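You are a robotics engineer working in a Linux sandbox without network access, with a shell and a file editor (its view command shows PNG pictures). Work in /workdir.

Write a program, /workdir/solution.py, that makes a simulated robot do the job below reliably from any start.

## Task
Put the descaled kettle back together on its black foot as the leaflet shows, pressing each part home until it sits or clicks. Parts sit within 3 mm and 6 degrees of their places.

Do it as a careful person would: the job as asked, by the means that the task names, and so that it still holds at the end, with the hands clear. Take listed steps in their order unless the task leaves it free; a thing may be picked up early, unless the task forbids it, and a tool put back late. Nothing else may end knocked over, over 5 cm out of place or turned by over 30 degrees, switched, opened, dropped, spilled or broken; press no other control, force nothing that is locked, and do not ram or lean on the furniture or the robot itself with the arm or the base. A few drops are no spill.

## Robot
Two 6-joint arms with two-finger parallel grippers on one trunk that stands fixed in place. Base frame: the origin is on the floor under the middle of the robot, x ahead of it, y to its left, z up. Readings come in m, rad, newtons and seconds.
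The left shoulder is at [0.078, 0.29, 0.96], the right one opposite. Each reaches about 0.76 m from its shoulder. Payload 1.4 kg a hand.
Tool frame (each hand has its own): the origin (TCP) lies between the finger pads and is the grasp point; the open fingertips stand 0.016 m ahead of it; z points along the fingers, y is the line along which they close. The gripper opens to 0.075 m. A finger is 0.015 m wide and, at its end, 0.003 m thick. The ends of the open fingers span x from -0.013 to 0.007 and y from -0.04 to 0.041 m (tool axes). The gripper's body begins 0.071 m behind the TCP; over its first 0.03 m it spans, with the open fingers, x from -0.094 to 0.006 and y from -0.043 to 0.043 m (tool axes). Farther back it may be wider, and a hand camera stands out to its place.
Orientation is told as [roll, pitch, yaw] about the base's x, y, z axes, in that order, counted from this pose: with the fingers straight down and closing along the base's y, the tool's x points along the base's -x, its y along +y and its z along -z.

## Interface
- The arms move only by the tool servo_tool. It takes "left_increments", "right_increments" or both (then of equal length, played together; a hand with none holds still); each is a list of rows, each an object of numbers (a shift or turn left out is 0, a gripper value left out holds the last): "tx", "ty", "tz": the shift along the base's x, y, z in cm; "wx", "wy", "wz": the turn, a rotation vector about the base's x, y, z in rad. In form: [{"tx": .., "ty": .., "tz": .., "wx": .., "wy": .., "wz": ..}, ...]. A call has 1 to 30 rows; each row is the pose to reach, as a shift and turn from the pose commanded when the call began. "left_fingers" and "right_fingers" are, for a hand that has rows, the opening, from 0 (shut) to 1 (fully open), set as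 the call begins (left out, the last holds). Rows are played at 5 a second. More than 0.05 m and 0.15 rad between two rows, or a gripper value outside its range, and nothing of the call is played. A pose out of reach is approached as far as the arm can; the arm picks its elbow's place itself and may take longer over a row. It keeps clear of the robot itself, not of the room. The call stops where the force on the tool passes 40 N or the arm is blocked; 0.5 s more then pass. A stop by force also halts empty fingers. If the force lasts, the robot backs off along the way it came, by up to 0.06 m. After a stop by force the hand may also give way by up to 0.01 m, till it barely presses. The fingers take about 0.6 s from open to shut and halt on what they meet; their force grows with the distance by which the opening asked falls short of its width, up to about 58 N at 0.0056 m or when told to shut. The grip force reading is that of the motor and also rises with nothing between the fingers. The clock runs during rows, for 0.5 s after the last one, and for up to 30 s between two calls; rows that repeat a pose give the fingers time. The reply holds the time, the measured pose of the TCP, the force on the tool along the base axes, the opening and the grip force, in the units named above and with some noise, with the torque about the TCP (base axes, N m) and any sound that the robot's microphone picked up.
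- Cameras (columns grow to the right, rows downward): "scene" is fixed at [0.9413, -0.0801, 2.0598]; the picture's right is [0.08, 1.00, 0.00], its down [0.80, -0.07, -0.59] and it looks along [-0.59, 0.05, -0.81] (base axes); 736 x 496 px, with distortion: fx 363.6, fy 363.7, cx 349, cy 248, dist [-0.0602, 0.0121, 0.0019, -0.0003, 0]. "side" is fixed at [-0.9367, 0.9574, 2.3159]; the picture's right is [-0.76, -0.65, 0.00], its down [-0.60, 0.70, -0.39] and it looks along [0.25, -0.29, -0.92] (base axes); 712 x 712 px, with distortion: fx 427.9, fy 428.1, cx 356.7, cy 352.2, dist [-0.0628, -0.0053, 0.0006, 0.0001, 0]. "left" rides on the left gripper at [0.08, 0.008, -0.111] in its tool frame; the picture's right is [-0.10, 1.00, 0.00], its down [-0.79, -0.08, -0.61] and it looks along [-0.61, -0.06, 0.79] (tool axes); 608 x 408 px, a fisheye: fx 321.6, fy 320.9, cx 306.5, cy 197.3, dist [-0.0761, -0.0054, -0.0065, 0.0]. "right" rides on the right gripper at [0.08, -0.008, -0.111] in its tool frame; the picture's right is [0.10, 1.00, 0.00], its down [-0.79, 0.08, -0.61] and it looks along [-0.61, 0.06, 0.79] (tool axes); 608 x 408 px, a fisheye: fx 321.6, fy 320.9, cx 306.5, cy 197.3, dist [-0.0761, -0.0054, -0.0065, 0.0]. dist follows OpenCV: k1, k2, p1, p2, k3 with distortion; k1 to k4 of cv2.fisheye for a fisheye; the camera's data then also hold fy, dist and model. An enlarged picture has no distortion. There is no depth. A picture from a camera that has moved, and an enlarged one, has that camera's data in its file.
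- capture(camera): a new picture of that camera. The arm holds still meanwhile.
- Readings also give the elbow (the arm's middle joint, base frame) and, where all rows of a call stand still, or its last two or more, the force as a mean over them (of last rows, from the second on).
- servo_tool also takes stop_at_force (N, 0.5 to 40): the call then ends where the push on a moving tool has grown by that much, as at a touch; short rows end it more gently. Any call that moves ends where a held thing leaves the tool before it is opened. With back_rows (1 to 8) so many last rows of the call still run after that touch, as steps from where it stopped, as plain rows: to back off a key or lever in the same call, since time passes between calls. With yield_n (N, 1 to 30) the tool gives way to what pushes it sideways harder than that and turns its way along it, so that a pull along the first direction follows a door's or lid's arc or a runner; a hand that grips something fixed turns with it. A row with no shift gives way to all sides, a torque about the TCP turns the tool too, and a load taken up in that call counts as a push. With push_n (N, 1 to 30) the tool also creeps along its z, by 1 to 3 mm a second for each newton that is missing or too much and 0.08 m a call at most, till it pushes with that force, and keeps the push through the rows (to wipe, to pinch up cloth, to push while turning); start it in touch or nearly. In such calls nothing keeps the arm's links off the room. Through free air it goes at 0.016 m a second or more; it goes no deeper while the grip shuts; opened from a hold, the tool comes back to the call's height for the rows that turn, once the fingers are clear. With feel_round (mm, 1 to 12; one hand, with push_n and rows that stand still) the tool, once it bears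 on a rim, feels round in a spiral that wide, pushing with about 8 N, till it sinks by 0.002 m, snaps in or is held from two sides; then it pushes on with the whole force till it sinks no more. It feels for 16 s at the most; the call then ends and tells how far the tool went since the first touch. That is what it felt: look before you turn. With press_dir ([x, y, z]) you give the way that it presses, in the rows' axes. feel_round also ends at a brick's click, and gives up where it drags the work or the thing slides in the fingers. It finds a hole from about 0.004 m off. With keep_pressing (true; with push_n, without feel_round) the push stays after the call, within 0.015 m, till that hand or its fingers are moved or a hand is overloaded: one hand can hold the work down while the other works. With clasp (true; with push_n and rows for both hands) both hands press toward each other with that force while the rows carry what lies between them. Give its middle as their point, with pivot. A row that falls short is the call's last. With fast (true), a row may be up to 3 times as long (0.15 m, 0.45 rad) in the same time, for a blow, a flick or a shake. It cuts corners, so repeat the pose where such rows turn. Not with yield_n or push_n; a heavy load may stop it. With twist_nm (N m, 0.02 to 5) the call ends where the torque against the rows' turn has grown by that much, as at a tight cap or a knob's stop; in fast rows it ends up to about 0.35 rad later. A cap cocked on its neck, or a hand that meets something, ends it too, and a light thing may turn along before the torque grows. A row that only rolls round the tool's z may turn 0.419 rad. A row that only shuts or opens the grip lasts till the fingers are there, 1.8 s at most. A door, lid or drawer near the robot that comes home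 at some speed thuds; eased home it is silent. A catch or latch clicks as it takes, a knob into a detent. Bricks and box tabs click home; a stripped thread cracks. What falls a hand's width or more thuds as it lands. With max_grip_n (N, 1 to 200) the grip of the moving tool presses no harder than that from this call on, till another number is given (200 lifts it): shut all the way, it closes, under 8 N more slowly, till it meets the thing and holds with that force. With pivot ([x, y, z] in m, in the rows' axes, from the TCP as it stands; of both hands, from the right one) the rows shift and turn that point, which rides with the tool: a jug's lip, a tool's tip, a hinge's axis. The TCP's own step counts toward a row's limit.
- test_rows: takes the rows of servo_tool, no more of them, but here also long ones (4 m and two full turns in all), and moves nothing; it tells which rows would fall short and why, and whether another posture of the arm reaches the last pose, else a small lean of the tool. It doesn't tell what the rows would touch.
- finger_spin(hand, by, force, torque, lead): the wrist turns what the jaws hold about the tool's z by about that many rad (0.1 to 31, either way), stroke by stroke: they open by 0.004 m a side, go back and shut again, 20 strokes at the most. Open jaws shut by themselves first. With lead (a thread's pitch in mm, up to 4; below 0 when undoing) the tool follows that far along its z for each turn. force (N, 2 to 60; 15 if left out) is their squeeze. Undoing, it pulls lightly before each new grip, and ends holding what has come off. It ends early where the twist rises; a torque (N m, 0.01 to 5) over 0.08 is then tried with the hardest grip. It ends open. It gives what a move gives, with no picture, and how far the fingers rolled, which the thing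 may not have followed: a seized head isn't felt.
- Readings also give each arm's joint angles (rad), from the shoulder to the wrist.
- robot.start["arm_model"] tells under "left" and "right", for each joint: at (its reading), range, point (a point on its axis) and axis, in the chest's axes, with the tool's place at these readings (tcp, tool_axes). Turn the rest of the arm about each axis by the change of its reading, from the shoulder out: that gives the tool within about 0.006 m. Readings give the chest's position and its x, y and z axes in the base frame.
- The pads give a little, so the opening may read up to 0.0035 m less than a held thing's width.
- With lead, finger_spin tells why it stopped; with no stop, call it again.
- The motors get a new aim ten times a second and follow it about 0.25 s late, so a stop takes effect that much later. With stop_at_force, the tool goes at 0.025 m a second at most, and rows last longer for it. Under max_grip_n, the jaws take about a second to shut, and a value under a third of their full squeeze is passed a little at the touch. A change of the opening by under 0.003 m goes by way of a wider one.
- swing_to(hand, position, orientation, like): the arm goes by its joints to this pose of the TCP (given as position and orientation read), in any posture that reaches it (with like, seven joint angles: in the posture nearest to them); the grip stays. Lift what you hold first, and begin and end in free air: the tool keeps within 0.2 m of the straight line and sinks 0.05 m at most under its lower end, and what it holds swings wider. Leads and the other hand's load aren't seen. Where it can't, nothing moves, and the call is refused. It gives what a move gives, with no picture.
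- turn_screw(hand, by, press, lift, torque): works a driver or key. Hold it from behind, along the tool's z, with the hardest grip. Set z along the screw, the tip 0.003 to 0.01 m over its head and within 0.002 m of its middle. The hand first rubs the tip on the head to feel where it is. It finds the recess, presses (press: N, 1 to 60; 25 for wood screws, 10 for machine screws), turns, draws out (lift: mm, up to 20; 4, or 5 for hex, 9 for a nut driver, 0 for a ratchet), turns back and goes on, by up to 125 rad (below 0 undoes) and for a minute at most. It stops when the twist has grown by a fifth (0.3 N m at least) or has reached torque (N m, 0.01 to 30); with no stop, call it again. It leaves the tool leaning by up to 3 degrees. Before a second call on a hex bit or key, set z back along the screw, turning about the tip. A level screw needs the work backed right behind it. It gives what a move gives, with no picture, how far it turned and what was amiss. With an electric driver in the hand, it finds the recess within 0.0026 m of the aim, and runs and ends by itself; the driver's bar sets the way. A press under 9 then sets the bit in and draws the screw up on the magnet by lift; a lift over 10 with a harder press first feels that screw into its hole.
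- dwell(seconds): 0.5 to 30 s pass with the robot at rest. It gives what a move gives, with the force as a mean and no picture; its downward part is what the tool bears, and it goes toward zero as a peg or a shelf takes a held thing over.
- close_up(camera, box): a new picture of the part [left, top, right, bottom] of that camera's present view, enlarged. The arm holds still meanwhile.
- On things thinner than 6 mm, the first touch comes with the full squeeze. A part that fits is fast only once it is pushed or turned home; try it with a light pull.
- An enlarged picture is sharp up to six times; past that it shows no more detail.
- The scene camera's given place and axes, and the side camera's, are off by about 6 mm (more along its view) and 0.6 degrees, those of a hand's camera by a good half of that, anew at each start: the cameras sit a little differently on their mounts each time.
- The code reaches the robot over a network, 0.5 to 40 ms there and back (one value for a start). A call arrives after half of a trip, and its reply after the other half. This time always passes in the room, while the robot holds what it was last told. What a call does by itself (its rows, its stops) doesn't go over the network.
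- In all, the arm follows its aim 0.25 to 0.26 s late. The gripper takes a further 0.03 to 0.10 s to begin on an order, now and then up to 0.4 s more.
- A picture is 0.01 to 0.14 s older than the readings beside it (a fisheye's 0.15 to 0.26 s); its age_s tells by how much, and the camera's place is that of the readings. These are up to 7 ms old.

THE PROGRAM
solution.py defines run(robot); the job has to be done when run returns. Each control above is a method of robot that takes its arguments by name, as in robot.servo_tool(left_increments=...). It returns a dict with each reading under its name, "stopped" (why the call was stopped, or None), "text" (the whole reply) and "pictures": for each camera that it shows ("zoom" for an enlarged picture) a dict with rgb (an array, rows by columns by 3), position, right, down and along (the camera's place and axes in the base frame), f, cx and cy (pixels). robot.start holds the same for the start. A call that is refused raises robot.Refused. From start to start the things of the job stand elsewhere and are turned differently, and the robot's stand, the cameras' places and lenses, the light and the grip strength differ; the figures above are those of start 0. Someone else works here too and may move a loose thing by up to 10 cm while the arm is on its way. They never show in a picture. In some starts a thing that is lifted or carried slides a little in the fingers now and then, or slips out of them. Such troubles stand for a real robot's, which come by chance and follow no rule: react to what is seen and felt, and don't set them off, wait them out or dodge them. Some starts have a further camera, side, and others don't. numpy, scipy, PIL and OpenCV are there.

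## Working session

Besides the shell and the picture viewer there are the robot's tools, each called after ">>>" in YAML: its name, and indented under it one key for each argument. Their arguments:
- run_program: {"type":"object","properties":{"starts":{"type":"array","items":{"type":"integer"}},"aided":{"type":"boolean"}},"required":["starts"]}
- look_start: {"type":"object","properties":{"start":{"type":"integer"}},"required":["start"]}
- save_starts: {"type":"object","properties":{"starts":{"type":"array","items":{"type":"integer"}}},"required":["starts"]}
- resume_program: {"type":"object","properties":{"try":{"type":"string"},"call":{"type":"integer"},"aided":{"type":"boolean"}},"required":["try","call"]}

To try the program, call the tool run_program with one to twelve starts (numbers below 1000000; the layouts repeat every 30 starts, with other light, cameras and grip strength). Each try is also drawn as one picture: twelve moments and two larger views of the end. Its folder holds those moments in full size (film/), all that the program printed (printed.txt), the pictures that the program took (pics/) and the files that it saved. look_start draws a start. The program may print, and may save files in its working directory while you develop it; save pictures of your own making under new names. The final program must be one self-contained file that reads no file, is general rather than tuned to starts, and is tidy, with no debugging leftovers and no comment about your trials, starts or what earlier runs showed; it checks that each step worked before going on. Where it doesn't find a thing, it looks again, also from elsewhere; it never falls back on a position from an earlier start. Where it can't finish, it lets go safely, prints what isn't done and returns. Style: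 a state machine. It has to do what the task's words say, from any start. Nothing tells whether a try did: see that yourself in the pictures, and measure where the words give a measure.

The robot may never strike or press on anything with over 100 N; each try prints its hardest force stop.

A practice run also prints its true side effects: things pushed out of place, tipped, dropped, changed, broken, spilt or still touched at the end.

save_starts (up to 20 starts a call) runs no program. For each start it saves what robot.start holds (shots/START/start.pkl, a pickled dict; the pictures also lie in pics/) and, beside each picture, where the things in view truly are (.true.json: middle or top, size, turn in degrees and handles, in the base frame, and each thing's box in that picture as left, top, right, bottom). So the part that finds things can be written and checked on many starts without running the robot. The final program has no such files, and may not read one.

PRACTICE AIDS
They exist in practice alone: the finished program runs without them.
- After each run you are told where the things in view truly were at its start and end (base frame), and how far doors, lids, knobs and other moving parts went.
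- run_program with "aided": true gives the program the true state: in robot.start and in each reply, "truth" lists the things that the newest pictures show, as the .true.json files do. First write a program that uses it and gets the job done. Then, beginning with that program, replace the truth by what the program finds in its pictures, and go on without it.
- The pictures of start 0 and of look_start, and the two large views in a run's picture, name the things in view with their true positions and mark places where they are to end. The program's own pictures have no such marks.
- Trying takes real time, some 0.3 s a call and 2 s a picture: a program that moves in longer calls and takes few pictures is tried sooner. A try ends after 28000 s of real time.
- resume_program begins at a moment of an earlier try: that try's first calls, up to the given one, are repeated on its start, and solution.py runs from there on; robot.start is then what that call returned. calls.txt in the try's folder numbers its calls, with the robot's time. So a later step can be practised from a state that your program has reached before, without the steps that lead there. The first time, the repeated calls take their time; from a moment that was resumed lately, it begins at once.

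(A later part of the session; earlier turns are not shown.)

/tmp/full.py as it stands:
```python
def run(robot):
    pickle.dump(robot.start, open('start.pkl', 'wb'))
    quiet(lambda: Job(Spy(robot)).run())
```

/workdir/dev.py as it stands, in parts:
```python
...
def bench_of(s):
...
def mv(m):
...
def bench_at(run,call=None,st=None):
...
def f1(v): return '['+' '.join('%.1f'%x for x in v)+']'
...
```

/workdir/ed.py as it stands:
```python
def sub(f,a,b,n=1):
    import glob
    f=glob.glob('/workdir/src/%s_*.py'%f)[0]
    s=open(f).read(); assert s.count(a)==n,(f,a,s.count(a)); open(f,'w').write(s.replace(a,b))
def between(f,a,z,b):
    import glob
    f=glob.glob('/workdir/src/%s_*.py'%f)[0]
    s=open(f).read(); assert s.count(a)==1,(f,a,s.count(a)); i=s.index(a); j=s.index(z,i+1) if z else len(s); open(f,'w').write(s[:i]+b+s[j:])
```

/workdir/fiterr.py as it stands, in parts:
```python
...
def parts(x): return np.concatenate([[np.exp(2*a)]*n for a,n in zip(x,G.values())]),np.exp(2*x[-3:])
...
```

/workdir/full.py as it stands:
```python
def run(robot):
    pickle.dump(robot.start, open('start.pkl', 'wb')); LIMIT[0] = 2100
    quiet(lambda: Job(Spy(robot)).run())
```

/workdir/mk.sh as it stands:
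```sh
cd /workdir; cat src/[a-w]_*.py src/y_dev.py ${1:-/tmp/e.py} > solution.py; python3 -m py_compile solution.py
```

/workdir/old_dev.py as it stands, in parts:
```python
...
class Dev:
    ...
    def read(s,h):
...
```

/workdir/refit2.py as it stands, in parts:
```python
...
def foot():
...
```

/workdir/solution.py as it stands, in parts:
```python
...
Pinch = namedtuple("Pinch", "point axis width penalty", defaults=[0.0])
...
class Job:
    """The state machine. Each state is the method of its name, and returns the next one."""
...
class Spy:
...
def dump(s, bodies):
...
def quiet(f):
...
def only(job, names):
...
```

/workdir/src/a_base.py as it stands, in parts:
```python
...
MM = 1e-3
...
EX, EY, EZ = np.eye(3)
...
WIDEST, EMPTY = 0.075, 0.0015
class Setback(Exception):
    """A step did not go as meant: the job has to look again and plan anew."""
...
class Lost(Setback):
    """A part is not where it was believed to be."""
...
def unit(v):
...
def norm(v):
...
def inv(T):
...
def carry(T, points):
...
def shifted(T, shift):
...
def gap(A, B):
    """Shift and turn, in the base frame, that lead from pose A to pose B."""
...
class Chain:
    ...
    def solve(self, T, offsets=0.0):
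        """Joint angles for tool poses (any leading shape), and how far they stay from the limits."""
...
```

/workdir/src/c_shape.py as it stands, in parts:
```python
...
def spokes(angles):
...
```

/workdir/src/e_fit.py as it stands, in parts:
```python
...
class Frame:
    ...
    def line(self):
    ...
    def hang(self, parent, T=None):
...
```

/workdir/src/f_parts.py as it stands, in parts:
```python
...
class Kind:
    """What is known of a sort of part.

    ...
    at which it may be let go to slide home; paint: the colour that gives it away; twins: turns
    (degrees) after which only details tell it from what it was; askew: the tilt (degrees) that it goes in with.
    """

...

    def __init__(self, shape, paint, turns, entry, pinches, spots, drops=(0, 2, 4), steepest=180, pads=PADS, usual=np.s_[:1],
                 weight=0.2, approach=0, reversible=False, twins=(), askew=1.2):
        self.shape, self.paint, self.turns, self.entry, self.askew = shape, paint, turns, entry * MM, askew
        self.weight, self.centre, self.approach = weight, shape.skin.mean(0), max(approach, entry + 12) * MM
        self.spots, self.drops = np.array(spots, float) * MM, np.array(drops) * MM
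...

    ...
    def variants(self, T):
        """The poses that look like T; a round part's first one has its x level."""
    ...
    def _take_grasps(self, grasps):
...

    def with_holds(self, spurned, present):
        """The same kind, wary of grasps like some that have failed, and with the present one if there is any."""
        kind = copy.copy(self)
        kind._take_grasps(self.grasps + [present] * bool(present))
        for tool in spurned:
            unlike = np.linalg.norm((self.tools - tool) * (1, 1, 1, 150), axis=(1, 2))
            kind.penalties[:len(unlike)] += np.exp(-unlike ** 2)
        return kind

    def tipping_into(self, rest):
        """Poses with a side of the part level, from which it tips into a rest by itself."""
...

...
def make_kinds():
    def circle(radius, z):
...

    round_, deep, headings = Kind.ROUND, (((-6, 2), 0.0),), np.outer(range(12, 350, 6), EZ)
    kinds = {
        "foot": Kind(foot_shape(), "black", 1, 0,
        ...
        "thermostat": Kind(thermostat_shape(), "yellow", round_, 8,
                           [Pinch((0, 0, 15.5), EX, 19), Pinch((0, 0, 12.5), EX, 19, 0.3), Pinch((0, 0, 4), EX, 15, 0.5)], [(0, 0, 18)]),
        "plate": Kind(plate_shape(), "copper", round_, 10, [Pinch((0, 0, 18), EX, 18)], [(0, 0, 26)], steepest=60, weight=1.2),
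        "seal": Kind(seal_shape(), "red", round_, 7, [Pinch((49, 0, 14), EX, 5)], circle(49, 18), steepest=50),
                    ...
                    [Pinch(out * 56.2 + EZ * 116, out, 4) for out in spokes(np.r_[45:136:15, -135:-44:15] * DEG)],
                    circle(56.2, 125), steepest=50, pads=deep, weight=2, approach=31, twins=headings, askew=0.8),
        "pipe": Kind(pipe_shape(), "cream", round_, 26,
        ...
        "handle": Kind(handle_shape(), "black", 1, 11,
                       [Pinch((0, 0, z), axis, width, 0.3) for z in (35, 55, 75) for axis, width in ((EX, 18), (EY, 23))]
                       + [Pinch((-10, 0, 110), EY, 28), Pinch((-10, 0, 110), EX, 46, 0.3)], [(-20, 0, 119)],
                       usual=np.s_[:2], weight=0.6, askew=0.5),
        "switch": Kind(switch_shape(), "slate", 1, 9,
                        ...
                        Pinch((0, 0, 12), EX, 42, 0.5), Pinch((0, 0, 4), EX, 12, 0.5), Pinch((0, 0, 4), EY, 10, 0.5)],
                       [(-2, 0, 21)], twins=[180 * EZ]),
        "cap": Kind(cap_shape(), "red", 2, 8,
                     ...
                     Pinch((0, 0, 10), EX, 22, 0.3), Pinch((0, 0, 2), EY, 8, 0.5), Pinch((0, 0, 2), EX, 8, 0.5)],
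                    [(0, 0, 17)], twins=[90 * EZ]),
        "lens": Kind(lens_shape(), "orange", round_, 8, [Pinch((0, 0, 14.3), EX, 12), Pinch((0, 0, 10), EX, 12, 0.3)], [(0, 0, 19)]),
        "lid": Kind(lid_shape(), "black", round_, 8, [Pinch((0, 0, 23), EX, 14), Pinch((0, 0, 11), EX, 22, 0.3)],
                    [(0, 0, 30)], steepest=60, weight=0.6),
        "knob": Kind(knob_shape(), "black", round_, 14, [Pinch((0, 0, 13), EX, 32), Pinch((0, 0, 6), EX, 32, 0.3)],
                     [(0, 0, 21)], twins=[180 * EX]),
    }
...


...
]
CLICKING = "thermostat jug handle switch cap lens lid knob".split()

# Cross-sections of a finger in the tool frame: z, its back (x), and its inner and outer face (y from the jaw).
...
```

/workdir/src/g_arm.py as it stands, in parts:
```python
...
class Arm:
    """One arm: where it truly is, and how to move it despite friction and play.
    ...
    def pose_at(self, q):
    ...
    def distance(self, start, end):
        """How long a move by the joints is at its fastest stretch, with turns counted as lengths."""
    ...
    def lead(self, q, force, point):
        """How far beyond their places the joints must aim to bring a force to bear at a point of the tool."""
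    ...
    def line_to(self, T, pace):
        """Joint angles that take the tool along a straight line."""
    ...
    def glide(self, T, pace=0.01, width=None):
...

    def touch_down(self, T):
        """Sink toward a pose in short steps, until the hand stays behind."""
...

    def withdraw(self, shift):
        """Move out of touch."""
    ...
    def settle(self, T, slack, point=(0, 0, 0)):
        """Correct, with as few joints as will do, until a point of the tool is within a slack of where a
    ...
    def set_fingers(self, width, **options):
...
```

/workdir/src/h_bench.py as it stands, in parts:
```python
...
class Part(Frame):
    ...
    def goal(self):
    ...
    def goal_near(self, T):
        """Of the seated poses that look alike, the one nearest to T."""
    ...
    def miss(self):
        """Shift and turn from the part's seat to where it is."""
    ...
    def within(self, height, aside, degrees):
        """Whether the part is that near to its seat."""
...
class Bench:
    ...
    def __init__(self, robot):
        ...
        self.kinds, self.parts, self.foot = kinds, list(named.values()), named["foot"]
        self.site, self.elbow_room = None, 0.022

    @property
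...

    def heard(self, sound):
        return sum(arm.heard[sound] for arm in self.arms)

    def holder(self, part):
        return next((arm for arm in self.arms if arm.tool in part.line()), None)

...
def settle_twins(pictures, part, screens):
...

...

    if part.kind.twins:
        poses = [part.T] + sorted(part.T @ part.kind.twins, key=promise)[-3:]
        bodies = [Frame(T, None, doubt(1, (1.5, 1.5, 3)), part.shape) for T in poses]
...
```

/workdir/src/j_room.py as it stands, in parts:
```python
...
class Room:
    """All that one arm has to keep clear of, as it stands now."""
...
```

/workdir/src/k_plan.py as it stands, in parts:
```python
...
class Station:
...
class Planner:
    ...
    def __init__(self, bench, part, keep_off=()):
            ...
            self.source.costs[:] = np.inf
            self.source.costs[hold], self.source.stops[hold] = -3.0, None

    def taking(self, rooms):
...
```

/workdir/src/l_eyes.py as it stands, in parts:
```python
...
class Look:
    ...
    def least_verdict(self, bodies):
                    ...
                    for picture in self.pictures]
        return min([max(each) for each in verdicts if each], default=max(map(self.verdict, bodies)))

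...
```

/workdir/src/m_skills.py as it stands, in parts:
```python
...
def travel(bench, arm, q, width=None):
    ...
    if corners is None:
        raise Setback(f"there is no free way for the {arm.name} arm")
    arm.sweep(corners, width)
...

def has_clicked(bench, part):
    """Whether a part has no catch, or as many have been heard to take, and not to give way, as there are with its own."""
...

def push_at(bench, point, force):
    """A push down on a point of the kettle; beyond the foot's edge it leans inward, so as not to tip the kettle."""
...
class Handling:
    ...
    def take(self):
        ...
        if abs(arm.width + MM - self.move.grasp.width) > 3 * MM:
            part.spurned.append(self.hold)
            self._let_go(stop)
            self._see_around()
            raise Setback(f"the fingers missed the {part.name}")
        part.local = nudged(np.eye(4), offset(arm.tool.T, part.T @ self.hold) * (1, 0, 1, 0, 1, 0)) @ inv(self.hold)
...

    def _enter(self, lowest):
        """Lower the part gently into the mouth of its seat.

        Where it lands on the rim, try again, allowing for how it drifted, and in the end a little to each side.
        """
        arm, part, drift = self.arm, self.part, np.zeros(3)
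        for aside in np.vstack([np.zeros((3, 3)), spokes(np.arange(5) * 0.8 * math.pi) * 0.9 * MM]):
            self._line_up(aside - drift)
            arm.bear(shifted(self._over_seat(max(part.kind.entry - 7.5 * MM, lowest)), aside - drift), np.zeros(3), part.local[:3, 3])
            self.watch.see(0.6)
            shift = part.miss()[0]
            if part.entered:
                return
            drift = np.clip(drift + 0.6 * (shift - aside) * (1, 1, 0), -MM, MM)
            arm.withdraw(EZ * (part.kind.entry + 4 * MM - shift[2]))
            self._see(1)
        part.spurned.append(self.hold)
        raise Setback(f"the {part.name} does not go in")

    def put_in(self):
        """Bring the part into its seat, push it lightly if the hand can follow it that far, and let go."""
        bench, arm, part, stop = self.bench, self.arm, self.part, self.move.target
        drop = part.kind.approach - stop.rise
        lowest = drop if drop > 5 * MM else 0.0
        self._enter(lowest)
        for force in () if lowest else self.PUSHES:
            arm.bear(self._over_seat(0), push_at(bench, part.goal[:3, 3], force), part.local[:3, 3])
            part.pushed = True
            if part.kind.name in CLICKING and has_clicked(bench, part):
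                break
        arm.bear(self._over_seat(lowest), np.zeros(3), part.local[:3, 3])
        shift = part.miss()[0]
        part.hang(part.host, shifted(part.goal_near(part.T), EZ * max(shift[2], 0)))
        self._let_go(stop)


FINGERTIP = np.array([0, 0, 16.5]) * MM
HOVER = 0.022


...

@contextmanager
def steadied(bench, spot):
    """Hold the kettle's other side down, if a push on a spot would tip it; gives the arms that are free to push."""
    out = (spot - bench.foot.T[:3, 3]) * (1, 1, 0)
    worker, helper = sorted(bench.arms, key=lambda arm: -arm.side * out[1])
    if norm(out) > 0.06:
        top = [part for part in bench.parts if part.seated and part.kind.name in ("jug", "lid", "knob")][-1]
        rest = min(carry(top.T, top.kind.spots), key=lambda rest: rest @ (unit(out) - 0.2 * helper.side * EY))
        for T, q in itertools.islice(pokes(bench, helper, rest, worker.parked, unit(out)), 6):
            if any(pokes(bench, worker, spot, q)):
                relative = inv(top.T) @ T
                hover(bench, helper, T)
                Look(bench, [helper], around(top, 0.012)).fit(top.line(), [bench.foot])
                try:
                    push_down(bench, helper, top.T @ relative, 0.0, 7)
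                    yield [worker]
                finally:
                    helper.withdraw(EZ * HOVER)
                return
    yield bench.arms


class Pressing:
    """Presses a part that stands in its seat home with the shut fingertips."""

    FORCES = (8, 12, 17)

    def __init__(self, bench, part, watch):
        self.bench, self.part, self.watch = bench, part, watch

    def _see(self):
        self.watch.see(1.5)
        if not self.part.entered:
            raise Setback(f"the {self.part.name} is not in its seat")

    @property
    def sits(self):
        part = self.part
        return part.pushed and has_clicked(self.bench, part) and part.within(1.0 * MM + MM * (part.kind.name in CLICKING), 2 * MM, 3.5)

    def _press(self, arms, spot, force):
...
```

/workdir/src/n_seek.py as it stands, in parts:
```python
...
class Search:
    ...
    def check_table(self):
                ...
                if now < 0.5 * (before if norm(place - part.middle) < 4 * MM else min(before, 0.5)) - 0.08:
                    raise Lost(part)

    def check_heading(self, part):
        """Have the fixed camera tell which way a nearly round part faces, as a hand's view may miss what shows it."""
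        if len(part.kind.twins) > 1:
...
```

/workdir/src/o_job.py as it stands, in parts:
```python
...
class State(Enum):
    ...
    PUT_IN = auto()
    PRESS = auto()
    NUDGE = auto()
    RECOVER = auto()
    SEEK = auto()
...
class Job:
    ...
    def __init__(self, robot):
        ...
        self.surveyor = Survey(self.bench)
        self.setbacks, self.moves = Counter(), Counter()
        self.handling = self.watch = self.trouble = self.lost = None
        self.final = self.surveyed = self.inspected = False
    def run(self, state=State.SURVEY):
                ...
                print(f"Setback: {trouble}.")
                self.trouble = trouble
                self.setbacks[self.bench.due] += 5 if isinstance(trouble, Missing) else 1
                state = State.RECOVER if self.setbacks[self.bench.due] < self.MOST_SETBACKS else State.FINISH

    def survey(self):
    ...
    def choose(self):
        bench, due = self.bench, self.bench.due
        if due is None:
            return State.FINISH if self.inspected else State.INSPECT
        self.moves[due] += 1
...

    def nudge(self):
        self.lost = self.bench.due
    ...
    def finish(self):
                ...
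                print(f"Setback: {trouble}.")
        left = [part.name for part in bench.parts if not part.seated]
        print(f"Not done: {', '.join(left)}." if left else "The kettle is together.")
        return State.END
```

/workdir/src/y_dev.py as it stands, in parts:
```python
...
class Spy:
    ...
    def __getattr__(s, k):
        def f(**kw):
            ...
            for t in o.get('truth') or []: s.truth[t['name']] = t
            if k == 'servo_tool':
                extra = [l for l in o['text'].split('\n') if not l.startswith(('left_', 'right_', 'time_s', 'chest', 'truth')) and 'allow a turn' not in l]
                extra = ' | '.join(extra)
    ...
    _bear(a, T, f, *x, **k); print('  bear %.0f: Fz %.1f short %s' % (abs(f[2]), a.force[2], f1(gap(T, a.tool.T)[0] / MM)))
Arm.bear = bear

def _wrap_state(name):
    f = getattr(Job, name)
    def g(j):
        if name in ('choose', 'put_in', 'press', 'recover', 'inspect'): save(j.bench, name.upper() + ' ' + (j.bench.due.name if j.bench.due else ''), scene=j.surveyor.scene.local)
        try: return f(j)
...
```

```bash
cd /workdir && grep -n "class Setback" -A22 src/a_base.py; cat /tmp/p.py; cat dev.py | head -70
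```

```text
23:class Setback(Exception):
24-    """A step did not go as meant: the job has to look again and plan anew."""
25-
26-
27-class Crowded(Setback):
28-    """The arms are too near to each other."""
29-
30-
31-class Missing(Setback):
32-    """A whole search has not turned up a part."""
33-
34-
35-class Lost(Setback):
36-    """A part is not where it was believed to be."""
37-
38-    def __init__(self, part):
39-        super().__init__(f"the {part.name} is not where it was thought to be")
40-        self.part = part
41-
42-
43-# ---------------------------------------------------------------- geometry
44-
45-def unit(v):
exec(open('/workdir/dev.py').read())
for s in map(int,sys.argv[1:]):
    t=time.time();b=bench_of(s);b.site=choose_site(b);o=['%d site %s %.0f'%(s,b.site[:2,3],heading(b.site)/DEG)]
    for due in b.parts:
        for k in range(8):
            t0=time.time();p,(c,m,f)=next_move(b,due)
            if not m: o.append('%s NONE at %s up %s %.0fs'%(due.name,due.T[:3,3],due.T[2,:3],time.time()-t0));break
            if not f or m.cost>3.3: o.append('%s%s %s'%(p.kind.name,'' if f else '>%s/%.0f(%.1f %.0fs)'%(m.target.part[:2,3],math.acos(np.clip(m.target.part[2,2],-1,1))/DEG,c,time.time()-t0),mv(m)))
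            p.local=m.target.tool@inv(inv(p.T)@m.source.tool)
            if f: break
        due.hang(due.host,due.goal if due.host else b.site);due.seated=True
    print('; '.join(o),'%.0fs'%(time.time()-t),flush=True)
import os
os.environ.setdefault('OPENBLAS_NUM_THREADS','1');os.environ.setdefault('OMP_NUM_THREADS','1')
import sys,pickle,time,glob,json
for f in sorted(glob.glob('/workdir/src/[a-w]_*.py')): exec(compile(open(f).read(),f,'exec'))
sys.path.insert(0,'/workdir')
from tools import tile,gam,truth,plot
np.set_printoptions(precision=2,suppress=True,linewidth=200)
NAMES={'kettle foot':'foot','control block':'block','heating plate':'plate','seal ring':'seal','limescale filter':'filter','steam pipe':'pipe','water gauge':'gauge','thermostat':'thermostat','steel jug':'jug','kettle handle':'handle','switch block':'switch','pilot lens':'lens','rocker cap':'cap','dished lid':'lid','lid knob':'knob'}
def draw(pic,bodies,screens=(),g=0.6,crop=True,size=480,flip=True):
    im=gam(pic.levels[0][:,:,::-1],g);bodies=[b for b in bodies if pic.faces(b)]
    P_,_,w=outline_of(pic,bodies,list(screens),3) if bodies else (np.zeros((0,3)),0,[]);u=pic.pixels(P_)
    lo,hi=(np.maximum(u.min(0)-20,0).astype(int),np.minimum(u.max(0)+20,pic.lens.size).astype(int)) if crop and len(u) else (np.zeros(2,int),pic.lens.size)
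    im=im[lo[1]:hi[1],lo[0]:hi[0]];k=size/max(im.shape[:2]);im=cv2.resize(im,None,fx=k,fy=k,interpolation=cv2.INTER_CUBIC)
    for (x,y),ww in zip((u-lo+.5)*k-.5,w):
        x,y=int(round(x)),int(round(y))
        if 0<=y<im.shape[0] and 0<=x<im.shape[1]: im[y,x]=(0,255,0) if ww==1 else (255,255,0)
    return np.ascontiguousarray(im[::-1,::-1]) if flip else im
def bench_of(s):
    class R: start=pickle.load(open(f'/workdir/shots/{s}/start.pkl','rb'))
    b=Bench(R);S=pickle.load(open(f'/workdir/runs/009_start{s}/state.pkl','rb'))
    for B,T in zip(b.boards,S['boards']): B.local=T
    for p in b.parts: p.local=S['parts'][p.name];p.known=True
    for a,e,m in zip(b.arms,S['errors'],S['mounts']): a.errors=e;a.camera.local=m;a.q=a.parked;a.flange.local=a.pose_at(a.q)
    return b
def mv(m):
    if not m: return 'NONE'
    t=lambda s:s and '%.0f/%.0f'%(math.acos(np.clip(-s.tool[2,2],-1,1))/DEG,(s.opening-m.grasp.width)*500)
    return '%s%.1f[%s %s]'%(m.arm.name[0],m.cost,t(m.source),t(m.target))
def dimfit(V,makers,groups,reaches=(2,1.5,1,.7,.5),fixed=(),sig=1.5,spacing=4):
    """V: dict of dims; makers: {key: fn()->Shape}; groups: list of dict(items=[(picture,body,screens)], free=[frames], priors); body.key names its maker."""
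    names=[k for k in V if k not in fixed];x0=np.array([V[k] for k in names],float);K=len(names)
    for g in groups: g.setdefault('priors',[f.local for f in g['free']])
    def assign(S):
        for g in groups:
            for _,b,scr in g['items']:
                for x in [b]+list(scr):
                    if getattr(x,'key',None) in S: x.shape=S[x.key]
    for reach in reaches:
        S={};DC={}
        for key,mk in makers.items():
            s0=S[key]=mk();ds=[]
            for k in names:
                for e in (1e-4,-1e-4):
                    V[k]+=e;s=mk();V[k]-=e
                    if len(s.core)==len(s0.core) and np.abs(s.core-s0.core).max()<1e-5: ds.append(((s.core-s0.core)/e,(s.rounding-s0.rounding)/e));break
                else: ds.append((0*s0.core,0*s0.rounding))
            DC[key]=np.array([d[0] for d in ds]),np.array([d[1] for d in ds])
        assign(S)
        for g in groups: g['m']=[m for m in (Match(p,b,sc,reach*MM,spacing) for p,b,sc in g['items'] if p.faces(b)) if m.count]
        for slack in (.6,.45,.3,.2,.15):
            H0=np.eye(K)/sig**2;g0=(np.array([V[k] for k in names])-x0)/sig**2;back=[]
            for g in groups:
                F=g['free'];n=K+6*len(F);H=np.zeros((n,n));r=np.zeros(n)
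                H[K:,K:]=np.linalg.inv(linalg.block_diag(*[f.covariance for f in F]));r[K:]=H[K:,K:]@np.concatenate([offset(p,f.local) for p,f in zip(g['priors'],F)])
                for m in g['m']:
                    pts,gr,res,w=m.pulls(slack);J=np.zeros((m.count,n));b=m.body;T=b.T
                    if getattr(b,'key',None) in DC:
                        out=b.shape.contour(carry(inv(T),m.picture.eye),m.index)[1];dc,dr=DC[b.key]
                        J[:,:K]=((dc[:,m.index]+dr[:,m.index,None]*out)*(gr@T[:3,:3])).sum(2).T
                    for j,f in enumerate(F):
                        sg=(f in b.line())-(f in m.picture.frame.line())
                        if sg: J[:,K+6*j:K+6*j+6]=sg*levers(f,pts,gr)
                    H+=(J.T*w)@J;r+=J.T@(w*res)
                Hi=np.linalg.inv(H[K:,K:]);H0+=H[:K,:K]-H[:K,K:]@Hi@H[K:,:K];g0+=r[:K]-H[:K,K:]@Hi@r[K:];back.append((Hi,H[K:,:K],r[K:]))
            st=-np.linalg.solve(H0,g0)
            for k,d in zip(names,st): V[k]+=float(d)
            for key,s in S.items(): s.core=s.core+np.tensordot(st,DC[key][0],1);s.rounding=s.rounding+st@DC[key][1]
            for g,(Hi,B,r) in zip(groups,back):
                d=-Hi@(r+B@st)
                for j,f in enumerate(g['free']): f.local=nudged(f.local,d[6*j:6*j+6])
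```

```bash
cd /workdir && cat > /tmp/e1.py <<'E'
from ed import *
sub('a','''class Missing(Setback):''','''class Awkward(Setback):
    """The chosen grasp does not serve."""


class Missing(Setback):''')
sub('f','''    (degrees) after which only details tell it from what it was; askew: the tilt (degrees) that it goes in with.
''','''    (degrees) after which only details tell it from what it was; askew: the tilt (degrees) that it goes in with;
    catch: about what push (N) makes it click, if it does.
''')
sub('f','''twins=(), askew=1.2):
        self.shape, self.paint, self.turns, self.entry, self.askew = shape, paint, turns, entry * MM, askew
''','''twins=(), askew=1.2, catch=0):
        self.shape, self.paint, self.turns, self.entry, self.askew, self.catch = shape, paint, turns, entry * MM, askew, catch
''')
sub('f','''Pinch((0, 0, 4), EX, 15, 0.5)], [(0, 0, 18)]),''','''Pinch((0, 0, 4), EX, 15, 0.5)],
                           [(0, 0, 18)], catch=7),''')
sub('f','twins=headings, askew=0.8)','twins=headings, askew=0.8, catch=8)')
sub('f','''((EX, 18), (EY, 23))]
                       + [Pinch((-10, 0, 110), EY, 28), Pinch((-10, 0, 110), EX, 46, 0.3)], [(-20, 0, 119)],
                       usual=np.s_[:2], weight=0.6, askew=0.5),''','''((EX, 18), (EY, 24))]
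                       + [Pinch((-12, 0, 110), EY, 28), Pinch((-12, 0, 110), EX, 46, 0.3)], [(-22, 0, 119)],
                       pads=firm, usual=np.s_[:2], weight=0.6, askew=0.5, catch=4),''')
sub('f','''    round_, deep, headings = Kind.ROUND, (((-6, 2), 0.0),), np.outer(range(12, 350, 6), EZ)
''','''    round_, headings = Kind.ROUND, np.outer(range(12, 350, 6), EZ)
    deep, firm = [((-6, 2), 0.0)], [((-2, 2), 0.0), ((-1, 6), 0.0), ((-1, 8), 0.2), ((0, 9.5), 0.7), ((-5, 8), 0.8), ((0, 11), 1.6)]
''')
sub('f','twins=[180 * EZ]),','twins=[180 * EZ], catch=4),')
sub('f','twins=[90 * EZ]),','twins=[90 * EZ], catch=7),')
sub('f','''Pinch((0, 0, 10), EX, 12, 0.3)], [(0, 0, 19)]),''','''Pinch((0, 0, 10), EX, 12, 0.3)],
                     [(0, 0, 19)], catch=4),''')
sub('f','[(0, 0, 30)], steepest=60, weight=0.6),','circle(35, 4), steepest=60, weight=0.6, catch=8),')
sub('f','[(0, 0, 21)], twins=[180 * EX]),','[(0, 0, 21)], twins=[180 * EX], catch=5),')
sub('f','''CLICKING = "thermostat jug handle switch cap lens lid knob".split()
''','')
between('f','    def with_holds(self, spurned, present):','    def tipping_into','''    def with_holds(self, spurned, present):
        """The same kind, with the present grasp if there is one, and wary of grasps like some that have failed."""
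        kind = copy.copy(self)
        kind._take_grasps(self.grasps + [present] * bool(present))
        unlike = np.linalg.norm((kind.tools - np.reshape(spurned, (-1, 1, 4, 4))) * (1, 1, 1, 150), axis=(2, 3))
        kind.wariness = 0.4 * np.exp(-unlike ** 2).sum(0)
        kind.penalties += kind.wariness
        return kind

''')
sub('k','''            self.source.costs[hold], self.source.stops[hold] = -3.0, None
''','''            self.source.costs[hold], self.source.stops[hold] = -self.kind.penalties[-1], None
            self.seat.costs[..., -1] += 3 * self.kind.wariness[-1]
''')
sub('h','''        self.site, self.elbow_room = None, 0.022
''','''        self.site, self.elbow_room, self.catches_given_up = None, 0.022, 0
''')
between('h','    def heard(self, sound):','    def holder','''    def open_catches(self, part=None):
        """How many catches of the seated parts, and of a further one, have not been heard to take, or have given way since."""
        shut = sum(arm.heard["snap"] - arm.heard["pop"] for arm in self.arms) + self.catches_given_up
        return sum(each.kind.catch > 0 for each in self.parts if each.seated or each is part) - shut

''')
sub('g','''    def touch_down(self, T):''','''    def sway(self, T, point):
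        """Lean lightly on something and push to all sides in turn, so that a peg caught in the mouth of its hole slips in."""
        path = self.line_to(T, 3 * MM)
        pushes = spokes(np.arange(20) * math.pi / 4) * np.interp(range(20), (0, 3, 16, 19), (0.7, 2, 2, 0))[:, None]
        leads = [self.lead(path[-1], push - 1.8 * EZ, point) for push in np.vstack([np.zeros((len(path), 3)), pushes])]
        self.follow(np.vstack([path, path[[-1] * len(pushes)]]), leads=np.array(leads))

    def touch_down(self, T):''')
sub('m','''        raise Setback(f"there is no free way for the {arm.name} arm")''','''        raise Awkward(f"there is no free way for the {arm.name} arm")''')
between('m','def has_clicked(bench, part):','def push_at','')
sub('m','''            raise Lost(part)


class Handling:''','''            raise Lost(foot if part.seated else part)


class Handling:''')
sub('m','''        if part.kind.twins:
            settle_twins''','''        if len(part.kind.twins) == 1:
            settle_twins''')
sub('m','''            part.spurned.append(self.hold)
            self._let_go(stop)
            self._see_around()
            raise Setback(f"the fingers missed the {part.name}")''','''            self._let_go(stop)
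            self._see_around()
            raise Awkward(f"the fingers missed the {part.name}")''')
between('m','    def _enter(self, lowest):','FINGERTIP = ','''    def _enter(self, lowest):
        """Lower the part gently into the mouth of its seat; where it lands on the rim, sway it, then try a little to each side."""
        arm, part = self.arm, self.part
        inward = math.atan2(*(arm.chain.points[0] - part.goal[:3, 3])[1::-1])
        asides = spokes(inward + np.arange(-1, 6) * 0.8 * math.pi) * np.array([0, 0.7, 0.9, 0.9, 1.1, 1.1, 1.5])[:, None] * MM
        for aside in asides[:None if len(self.watch.arms) > 1 else 3]:
            self._line_up(aside)
            arm.bear(shifted(self._over_seat(max(part.kind.entry - 7.5 * MM, lowest)), aside), np.zeros(3), part.local[:3, 3])
            self.watch.see(0.6)
            if not part.entered and part.within(part.kind.entry + 2 * MM, 4 * MM, 5):
                arm.sway(shifted(self._over_seat(part.miss()[0][2] - 1.5 * MM), aside), part.local[:3, 3])
                self.watch.see(1)
            if part.entered:
                return
            arm.withdraw(EZ * (part.kind.entry + 4 * MM - part.miss()[0][2]))
            self._see(1)
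        raise Awkward(f"the {part.name} does not go in")

    def put_in(self):
        """Bring the part into its seat, push it lightly if the hand can follow it that far, and let go.

        A part on another with a catch is let go before it clicks, as a click in the hand may jerk that catch open.
        """
        bench, arm, part, stop = self.bench, self.arm, self.part, self.move.target
        drop = part.kind.approach - stop.rise
        lowest = drop if drop > 5 * MM else 2.5 * MM if part.kind.catch and part.host.kind.catch else 0.0
        self._enter(lowest)
        for force in (1.2,) * bool(part.miss()[0][2] > lowest + 2.5 * MM) if lowest else self.PUSHES:
            arm.bear(self._over_seat(lowest), push_at(bench, part.goal[:3, 3], force), part.local[:3, 3])
            part.pushed = not lowest
            if part.kind.catch and bench.open_catches(part) <= 0:
                break
        arm.bear(self._over_seat(lowest), np.zeros(3), part.local[:3, 3])
        shift = part.miss()[0]
        part.hang(part.host, shifted(part.goal_near(part.T), EZ * max(shift[2], 0)))
        self._let_go(stop)


''')
between('m','@contextmanager\ndef steadied','def nudge','''@contextmanager
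def steadied(bench, spot):
    """Hold the kettle's other side down, if a push on a spot would tip it; gives the arms that are free to push."""
    out = (spot - bench.foot.T[:3, 3]) * (1, 1, 0)
    worker, helper = sorted(bench.arms, key=lambda arm: -arm.side * out[1])
    if norm(out) > 0.06:
        top = [part for part in bench.parts if part.seated and part.kind.name in ("jug", "lid")][-1]
        rest = min(carry(top.T, top.kind.spots), key=lambda rest: rest @ (unit(out) - 0.2 * helper.side * EY))
        for T, q in itertools.islice(pokes(bench, helper, rest, worker.parked, unit(out)), 6):
            if any(pokes(bench, worker, spot, q)):
                relative = inv(top.T) @ T
                hover(bench, helper, T)
                Look(bench, [helper], around(top, 0.012)).fit(top.line(), [bench.foot])
                try:
                    push_down(bench, helper, top.T @ relative, 0.0, 8)
                    yield [worker]
                finally:
                    helper.withdraw(EZ * HOVER)
                return
    yield bench.arms


class Pressing:
    """Presses a part that stands in its seat home, no harder than it takes."""

    # The push (N) for a part with no catch, how later pushes grow, and the most that the kettle bears unsteadied.
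    PLAIN, MORE, LIGHT = 7, np.array([0, 2.5, 5.5, 9]), 6.6

    def __init__(self, bench, part, watch=None):
        self.bench, self.part, self.watch = bench, part, watch

    def _see(self):
        self.watch.see(1.5)
        if not self.part.entered:
            raise Setback(f"the {self.part.name} is not in its seat")

    @property
    def sits(self):
        if self.part.kind.catch:
            return self.bench.open_catches(self.part) <= 0 and self.part.within(2.4 * MM, 2.4 * MM, 4)
        return self.part.pushed and self.part.within(MM, 2 * MM, 3.5)

    def _poke(self, arms, spot, force):
        """Press with the shut fingertips; tells whether they could reach the spot."""
        bench, part = self.bench, self.part
        point = carry(part.T, spot)
        for arm in sorted(arms, key=lambda arm: norm(arm.tool.T[:3, 3] - point)):
            other = bench.other(arm)
            for T, _ in pokes(bench, arm, point, other.parked if other in arms else other.q):
                if not self.watch or arm.width > EMPTY or arm.distance(arm.q, arm.solve(shifted(T, EZ * HOVER))[0]) > 8 * MM:
                    hover(bench, arm, T)
                    self.watch = Watch(bench, arm, part)
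                    self._see()
                T = shifted(T, carry(part.T, spot) - point)
                push_down(bench, arm, T, np.clip(part.miss()[0][2], 0, 0.02), force)
                arm.withdraw(EZ * (T[2, 3] + HOVER - arm.tool.T[2, 3]))
                return True
        return False

    def _pinch(self, force):
        """Push a part that others cover by holding it lightly at its sides."""
        bench, part = self.bench, self.part
        rooms = [Room(bench, arm, [body for body in bench.lying if body is not part], [bench.other(arm).parked]) for arm in bench.arms]
        station = Station(rooms, part.kind, part.kind.variants(part.T), 0.0, Planner.TAKING)
        move = best_move(station, station, 20)
        if not move:
            raise Setback(f"no finger can reach the {part.name}")
        arm, hold, stop = move.arm, inv(part.T) @ move.source.tool, move.source
        park(bench, bench.other(arm))
        reach(bench, arm, shifted(stop.tool, stop.way_off), stop.opening)
        self.watch = Watch(bench, arm, part)
        for share in (0.7, 0):
            self._see()
            arm.settle(shifted(part.T @ hold, share * stop.way_off), (0.9, 1.5, 1.5, 1.5))
        arm.set_fingers(0.0, max_grip_n=12)
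        arm.set_fingers(None)
        arm.bear(shifted(arm.tool.T, -EZ * MM), push_at(bench, part.middle, force), PINCH)
        arm.bear(part.T @ hold, np.zeros(3), PINCH)
        arm.set_fingers(stop.opening)
        arm.glide(shifted(arm.tool.T, stop.way_off), 8 * MM)

    def _press(self, arms, force):
        """Press where the part stands highest and, if need be, lowest; tells whether it sits then."""
        part = self.part
        spots = sorted(part.kind.spots, key=lambda spot: -carry(part.T, spot)[2])
        for order in (spots, spots[::-1])[:len(spots)]:
            if not any(self._poke(arms, spot, force) for spot in order):
                self._pinch(min(force, self.LIGHT))
            part.pushed = True
            self._see()
            if self.sits:
                return True
        return False

    def run(self, rounds=None):
        if self.watch:
            self._see()
        forces = (self.part.kind.catch or self.PLAIN) + self.MORE[:rounds]
        light, firm = forces[forces < self.LIGHT], forces[forces > self.LIGHT]
        if not (self.watch and self.sits) and not any(self._press(self.bench.arms, force) for force in light) and len(firm):
            with steadied(self.bench, carry(self.part.T, self.part.kind.spots[0])) as arms:
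                any(self._press(arms, force) for force in firm)


''')
sub('l','''default=max(map(self.verdict, bodies)))''','''default=0.5)''')
sub('o','''    PRESS = auto()
''','''    PRESS = auto()
    MEND = auto()
''')
sub('o','''        self.setbacks, self.moves = Counter(), Counter()
''','''        self.setbacks, self.moves, self.mended = Counter(), Counter(), []
''')
sub('o','''                self.trouble = trouble
''','''                self.trouble = trouble
                if state in (State.TAKE, State.SET_DOWN, State.PUT_IN):
                    self.handling.part.spurned += [self.handling.hold] * (3 if isinstance(trouble, Awkward) else 1)
''')
sub('o','''        if due is None:
            return State.FINISH if''','''        if bench.open_catches() > 0 and not any(arm.held for arm in bench.arms):
            return State.MEND
        self.mended = []
        if due is None:
            return State.FINISH if''')
sub('o','''    def nudge(self):''','''    def mend(self):
        """Press the parts whose catch may have given way, one after the other, beginning under the last one put in."""
        bench = self.bench
        seated = [part for part in bench.parts[::-1] if part.seated]
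        suspects = [part for part in seated[0].line()[1:] + seated if part.kind.catch and part not in self.mended]
        if suspects:
            self.mended.append(suspects[0])
            Pressing(bench, suspects[0]).run(2)
        else:
            bench.catches_given_up += bench.open_catches()
        return State.CHOOSE

    def nudge(self):''')
sub('o','''        left = [part.name for part in bench.parts if not part.seated]
''','''        left = [part.name for part in bench.parts if not part.seated]
        left += ["a catch that does not click"] * (bench.open_catches() + bench.catches_given_up > 0)
''')
sub('y','''            if k == 'servo_tool':
''','''            if k != 'servo_tool' and 'heard' in o['text']: print('   [%d] %s (%s)' % (s.n, re.findall('heard.*', o['text'])[0], k))
            if k == 'servo_tool':
''')
sub('y','''Arm.bear = bear
''','''Arm.bear = bear
_sway = Arm.sway
def sway(a, T, *x):
    _sway(a, T, *x); print('  rub: Fz %.1f short %s' % (a.force[2], f1(gap(T, a.tool.T)[0] / MM)))
Arm.sway = sway
''')
sub('y',"('choose', 'put_in', 'press', 'recover', 'inspect')","('choose', 'put_in', 'press', 'mend', 'recover', 'inspect')")
E
PYTHONPATH=. python3 /tmp/e1.py && grep -n "CLICKING\|has_clicked\|heard(" src/*.py; sh mk.sh full.py; (timeout 560 python3 /tmp/p.py 0 2 4 6 8 10 12 14 16 18 > /tmp/p0.txt 2>&1 & timeout 560 python3 /tmp/p.py 1 3 5 7 9 11 13 15 17 19 > /tmp/p1.txt 2>&1; wait); cat /tmp/p0.txt /tmp/p1.txt | sed 's/; /\n/g' | grep "site\|handle\|NONE\|rror\|line" | tr '\n' ';' | sed 's/;\([0-9]* site\)/\n\1/g' | cut -c1-300
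```

```text
0 site [ 0.4  -0.02] 68;  File "/tmp/p.py", line 3, in <module>;    t=time.time();b=bench_of(s);b.site=choose_site(b);o=['%d site %s %.0f'%(s,b.site[:2,3],heading(b.site)/DEG)];  File "<string>", line 20, in bench_of;FileNotFoundError: [Errno 2] No such file or directory: '/workdir/runs/009_start2/s
```

```bash
cd /workdir && ls -d runs/009* runs/02[0-3]* | tr '\n' ' '; cat /tmp/p0.txt | head -3 | cut -c1-600; sed -n 70,140p dev.py | grep -A8 "def bench_at"; df -h . | tail -1
```

```text
runs/009_start0 runs/009_start10 runs/009_start12 runs/009_start14 runs/009_start17 runs/009_start18 runs/009_start3 runs/009_start5 runs/009_start6 runs/009_start9 runs/020_start0 runs/020_start1 runs/020_start2 runs/020_start3 runs/020_start4 runs/020_start5 runs/020_start6 runs/020_start7 runs/020_start8 runs/020_start9 runs/021_start0 runs/021_start1 runs/021_start2 runs/021_start3 runs/021_start4 runs/021_start5 runs/021_start6 runs/021_start7 runs/021_start8 runs/021_start9 runs/022_start6 runs/023_start0 runs/023_start1 runs/023_start2 runs/023_start3 runs/023_start4 runs/023_start5 runs/023_start6 runs/023_start7 runs/023_start8 runs/023_start9 0 site [ 0.4  -0.02] 68; plate>[0.6  0.35]/0(2.9 0s) l0.6[27/7 27/7]; filter>[ 0.4  -0.56]/67(4.4 3s) r0.3[9/7 10/7] 16s
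Traceback (most recent call last):
  File "/tmp/p.py", line 3, in <module>
def bench_at(run,call=None,st=None):
    class R: start=pickle.load(open(rundir(run)+'/start.pkl','rb'))
    b=Bench(R);restore(b,st or pickle.load(open(rundir(run)+f'/state_{call}.pkl','rb'))[0]);b.P={p.name:p for p in b.parts};b.robot=None
    for a in b.arms: a.robot=None
    return b
def load_look(run,n,when='after'):
    D=pickle.load(open(rundir(run)+'/look_%04d.pkl'%n,'rb'));b=bench_at(run,st=D[when]);pics=[]
    for name,j,l in D['pics']:
        a=[a for a in b.arms if a.name==name][0];d=dict(rgb=cv2.imdecode(j,1),f=l['focal'][0],fy=l['focal'][1],cx=l['centre'][0],cy=l['centre'][1],model=l['model'],dist=l['dist'])
/dev/vda        252G  6.9G   75G   9% /
```

```bash
cd /workdir && cp /tmp/p.py plan.py && python3 - <<'E'
s=open('plan.py').read()
s=s.replace("b=bench_of(s);","b=first(s);").replace("for s in map","""def first(s):
    if s>9: return bench_of(s)
    n=min(int(f.split('_')[-1][:-4]) for f in glob.glob('/workdir/runs/023_start%d/state_*.pkl'%s));b=bench_at('23:%d'%s,n)
    for a in b.arms: a.q=a.parked;a.flange.local=a.pose_at(a.q)
    return b
for s in map""")
s=s.replace("mv(m)))","mv(m)+(str(carry(inv(m.grasp.tool),m.grasp.point)[::2]/MM) if p.name=='handle' else '')))")
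open('plan.py','w').write(s)
E
(timeout 560 python3 plan.py 0 2 4 6 8 10 12 14 > /tmp/p0.txt 2>&1 & timeout 560 python3 plan.py 1 3 5 7 9 17 18 > /tmp/p1.txt 2>&1; wait); cat /tmp/p0.txt /tmp/p1.txt | sed 's/; /\n/g' | grep "site\|handle\|NONE\|rror\|line\|switch\|cap\|lens\|lid\|knob" | tr '\n' ';' | sed 's/;\([0-9]* site\)/\n\1/g' | sed 's/  */ /g' | cut -c1-330
```

```text
 File "/workdir/plan.py", line 8, in <module>; t=time.time();b=first(s);b.site=choose_site(b);o=['%d site %s %.0f'%(s,b.site[:2,3],heading(b.site)/DEG)]; File "/workdir/plan.py", line 4, in first; File "<string>", line 81, in bench_at; File "<string>", line 81, in R;FileNotFoundError: [Errno 2] No such file or directory: '/workd
```

```bash
cd /workdir && grep -A3 "def rundir" dev.py; sed -i "s/'23:%d'%s/'023_start%d'%s/" plan.py
cat > plan.sh <<'E'
(timeout 560 python3 plan.py 0 2 4 6 8 10 12 14 > /tmp/p0.txt 2>&1 & timeout 560 python3 plan.py 1 3 5 7 9 17 18 > /tmp/p1.txt 2>&1; wait); cat /tmp/p0.txt /tmp/p1.txt | sed 's/; /\n/g' | grep "site\|NONE\|rror\|line\|$1" | tr '\n' ';' | sed 's/;\([0-9]* site\)/\n\1/g' | sed 's/  */ /g' | cut -c1-330
E
sh plan.sh 'handle\|switch\|cap\|lens\|lid\|knob'
```

```text
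def rundir(run): return '/workdir/runs/'+run
def bench_at(run,call=None,st=None):
    class R: start=pickle.load(open(rundir(run)+'/start.pkl','rb'))
    b=Bench(R);restore(b,st or pickle.load(open(rundir(run)+f'/state_{call}.pkl','rb'))[0]);b.P={p.name:p for p in b.parts};b.robot=None
0 site [ 0.4 -0.02] 68
2 site [ 0.4 -0.01] 69;handle>[0.41 0.15]/89(5.7 2s) l1.2[6/7 1/7][0. 9.5];switch>[0.34 0.14]/0(4.6 4s) r0.9[37/7 38/7] 56s
4 site [ 0.38 -0.02] 68;knob>[0.33 0.44]/0(2.9 1s) l0.4[1/7 0/7];handle>[ 0.32 -0.1 ]/89(5.2 2s) r0.7[2/7 1/7][-1. 8.] 14s
6 site [ 0.38 -0.02] 68
8 site [ 0.38 -0.06] 61;handle>[0.4 0.07]/89(9.3 2s) r1.8[28/7 28/7][0. 9.5];handle>[0.4 0.21]/89(5.5 2s) l0.7[1/7 1/7][-1. 8.] 17s
10 site [ 0.38 -0.02] 68;switch>[ 0.58 -0.48]/0(6.2 21s) r2.0[27/7 27/7];handle>[0.38 0.16]/89(6.6 2s) r1.7[9/7 9/7][-1. 8.] 52s
12 site [ 0.4 -0.02] 68
14 site [ 0.38 -0.02] 68;handle>[0.28 0.12]/89(9.0 3s) r4.0[16/7 21/7][ 0. 11.];knob>[0.28 0.2 ]/90(7.6 5s) r2.9[38/7 52/7] 23s
1 site [ 0.4 -0.02] 68;handle>[ 0.37 -0.56]/89(8.8 2s) r1.8[21/7 21/7][0. 9.5];handle>[ 0.38 -0.58]/89(5.3 2s) r0.7[1/7 1/7][-1. 8.];switch r3.5[23/7 20/2] 27s
3 site [ 0.38 -0.03] 66;switch>[0.46 0.24]/0(3.8 4s) l0.4[9/7 10/7];handle>[ 0.49 -0.35]/89(5.1 7s) r0.5[2/7 1/7][-1. 6.]
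5 site [ 0.4 -0.05] 63;limescale filter NONE at [ 0.6 -0.13 0.74] up [-0.91 -0.04 0.4 ] 8s;handle>[ 0.36 -0.19]/89(9.4 2s) l2.7[41/7 46/7][0. 9.5];handle>[ 0.43 -0.15]/89(5.0 2s) r0.6[1/7 1/7][-1. 6.] 23s
7 site [ 0.4 -0.02] 68;handle>[0.4 0.17]/89(9.4 2s) r2.6[34/7 34/7][0. 9.5];handle>[0.46 0.28]/89(5.1 2s) l0.5[1/7 1/7][-1. 6.] 29s
9 site [ 0.38 -0.02] 68;handle>[ 0.61 -0.42]/89(5.1 1s) r0.8[9/7 9/7][-1. 8.] 19s
17 site [ 0.38 -0.02] 68;handle>[ 0.49 -0.52]/89(5.1 1s) r0.9[9/7 9/7][-1. 8.] 17s
18 site [ 0.38 -0.03] 66;
```

```bash
cd /workdir && cat > part.py <<'E'
def run(robot):
    pickle.dump(robot.start, open('start.pkl', 'wb'))
    j = Job(Spy(robot)); LIMIT[0] = 1400
    only(j, 'foot jug gauge handle switch cap lens lid knob'); j.inspected = False
    quiet(j.run)
E
sh mk.sh part.py; python3 -m pyflakes solution.py 2>/dev/null | head; free -m
```

```text
               total        used        free      shared  buff/cache   available
Mem:            3987         344        3407          13         470        3642
Swap:              0           0           0
```

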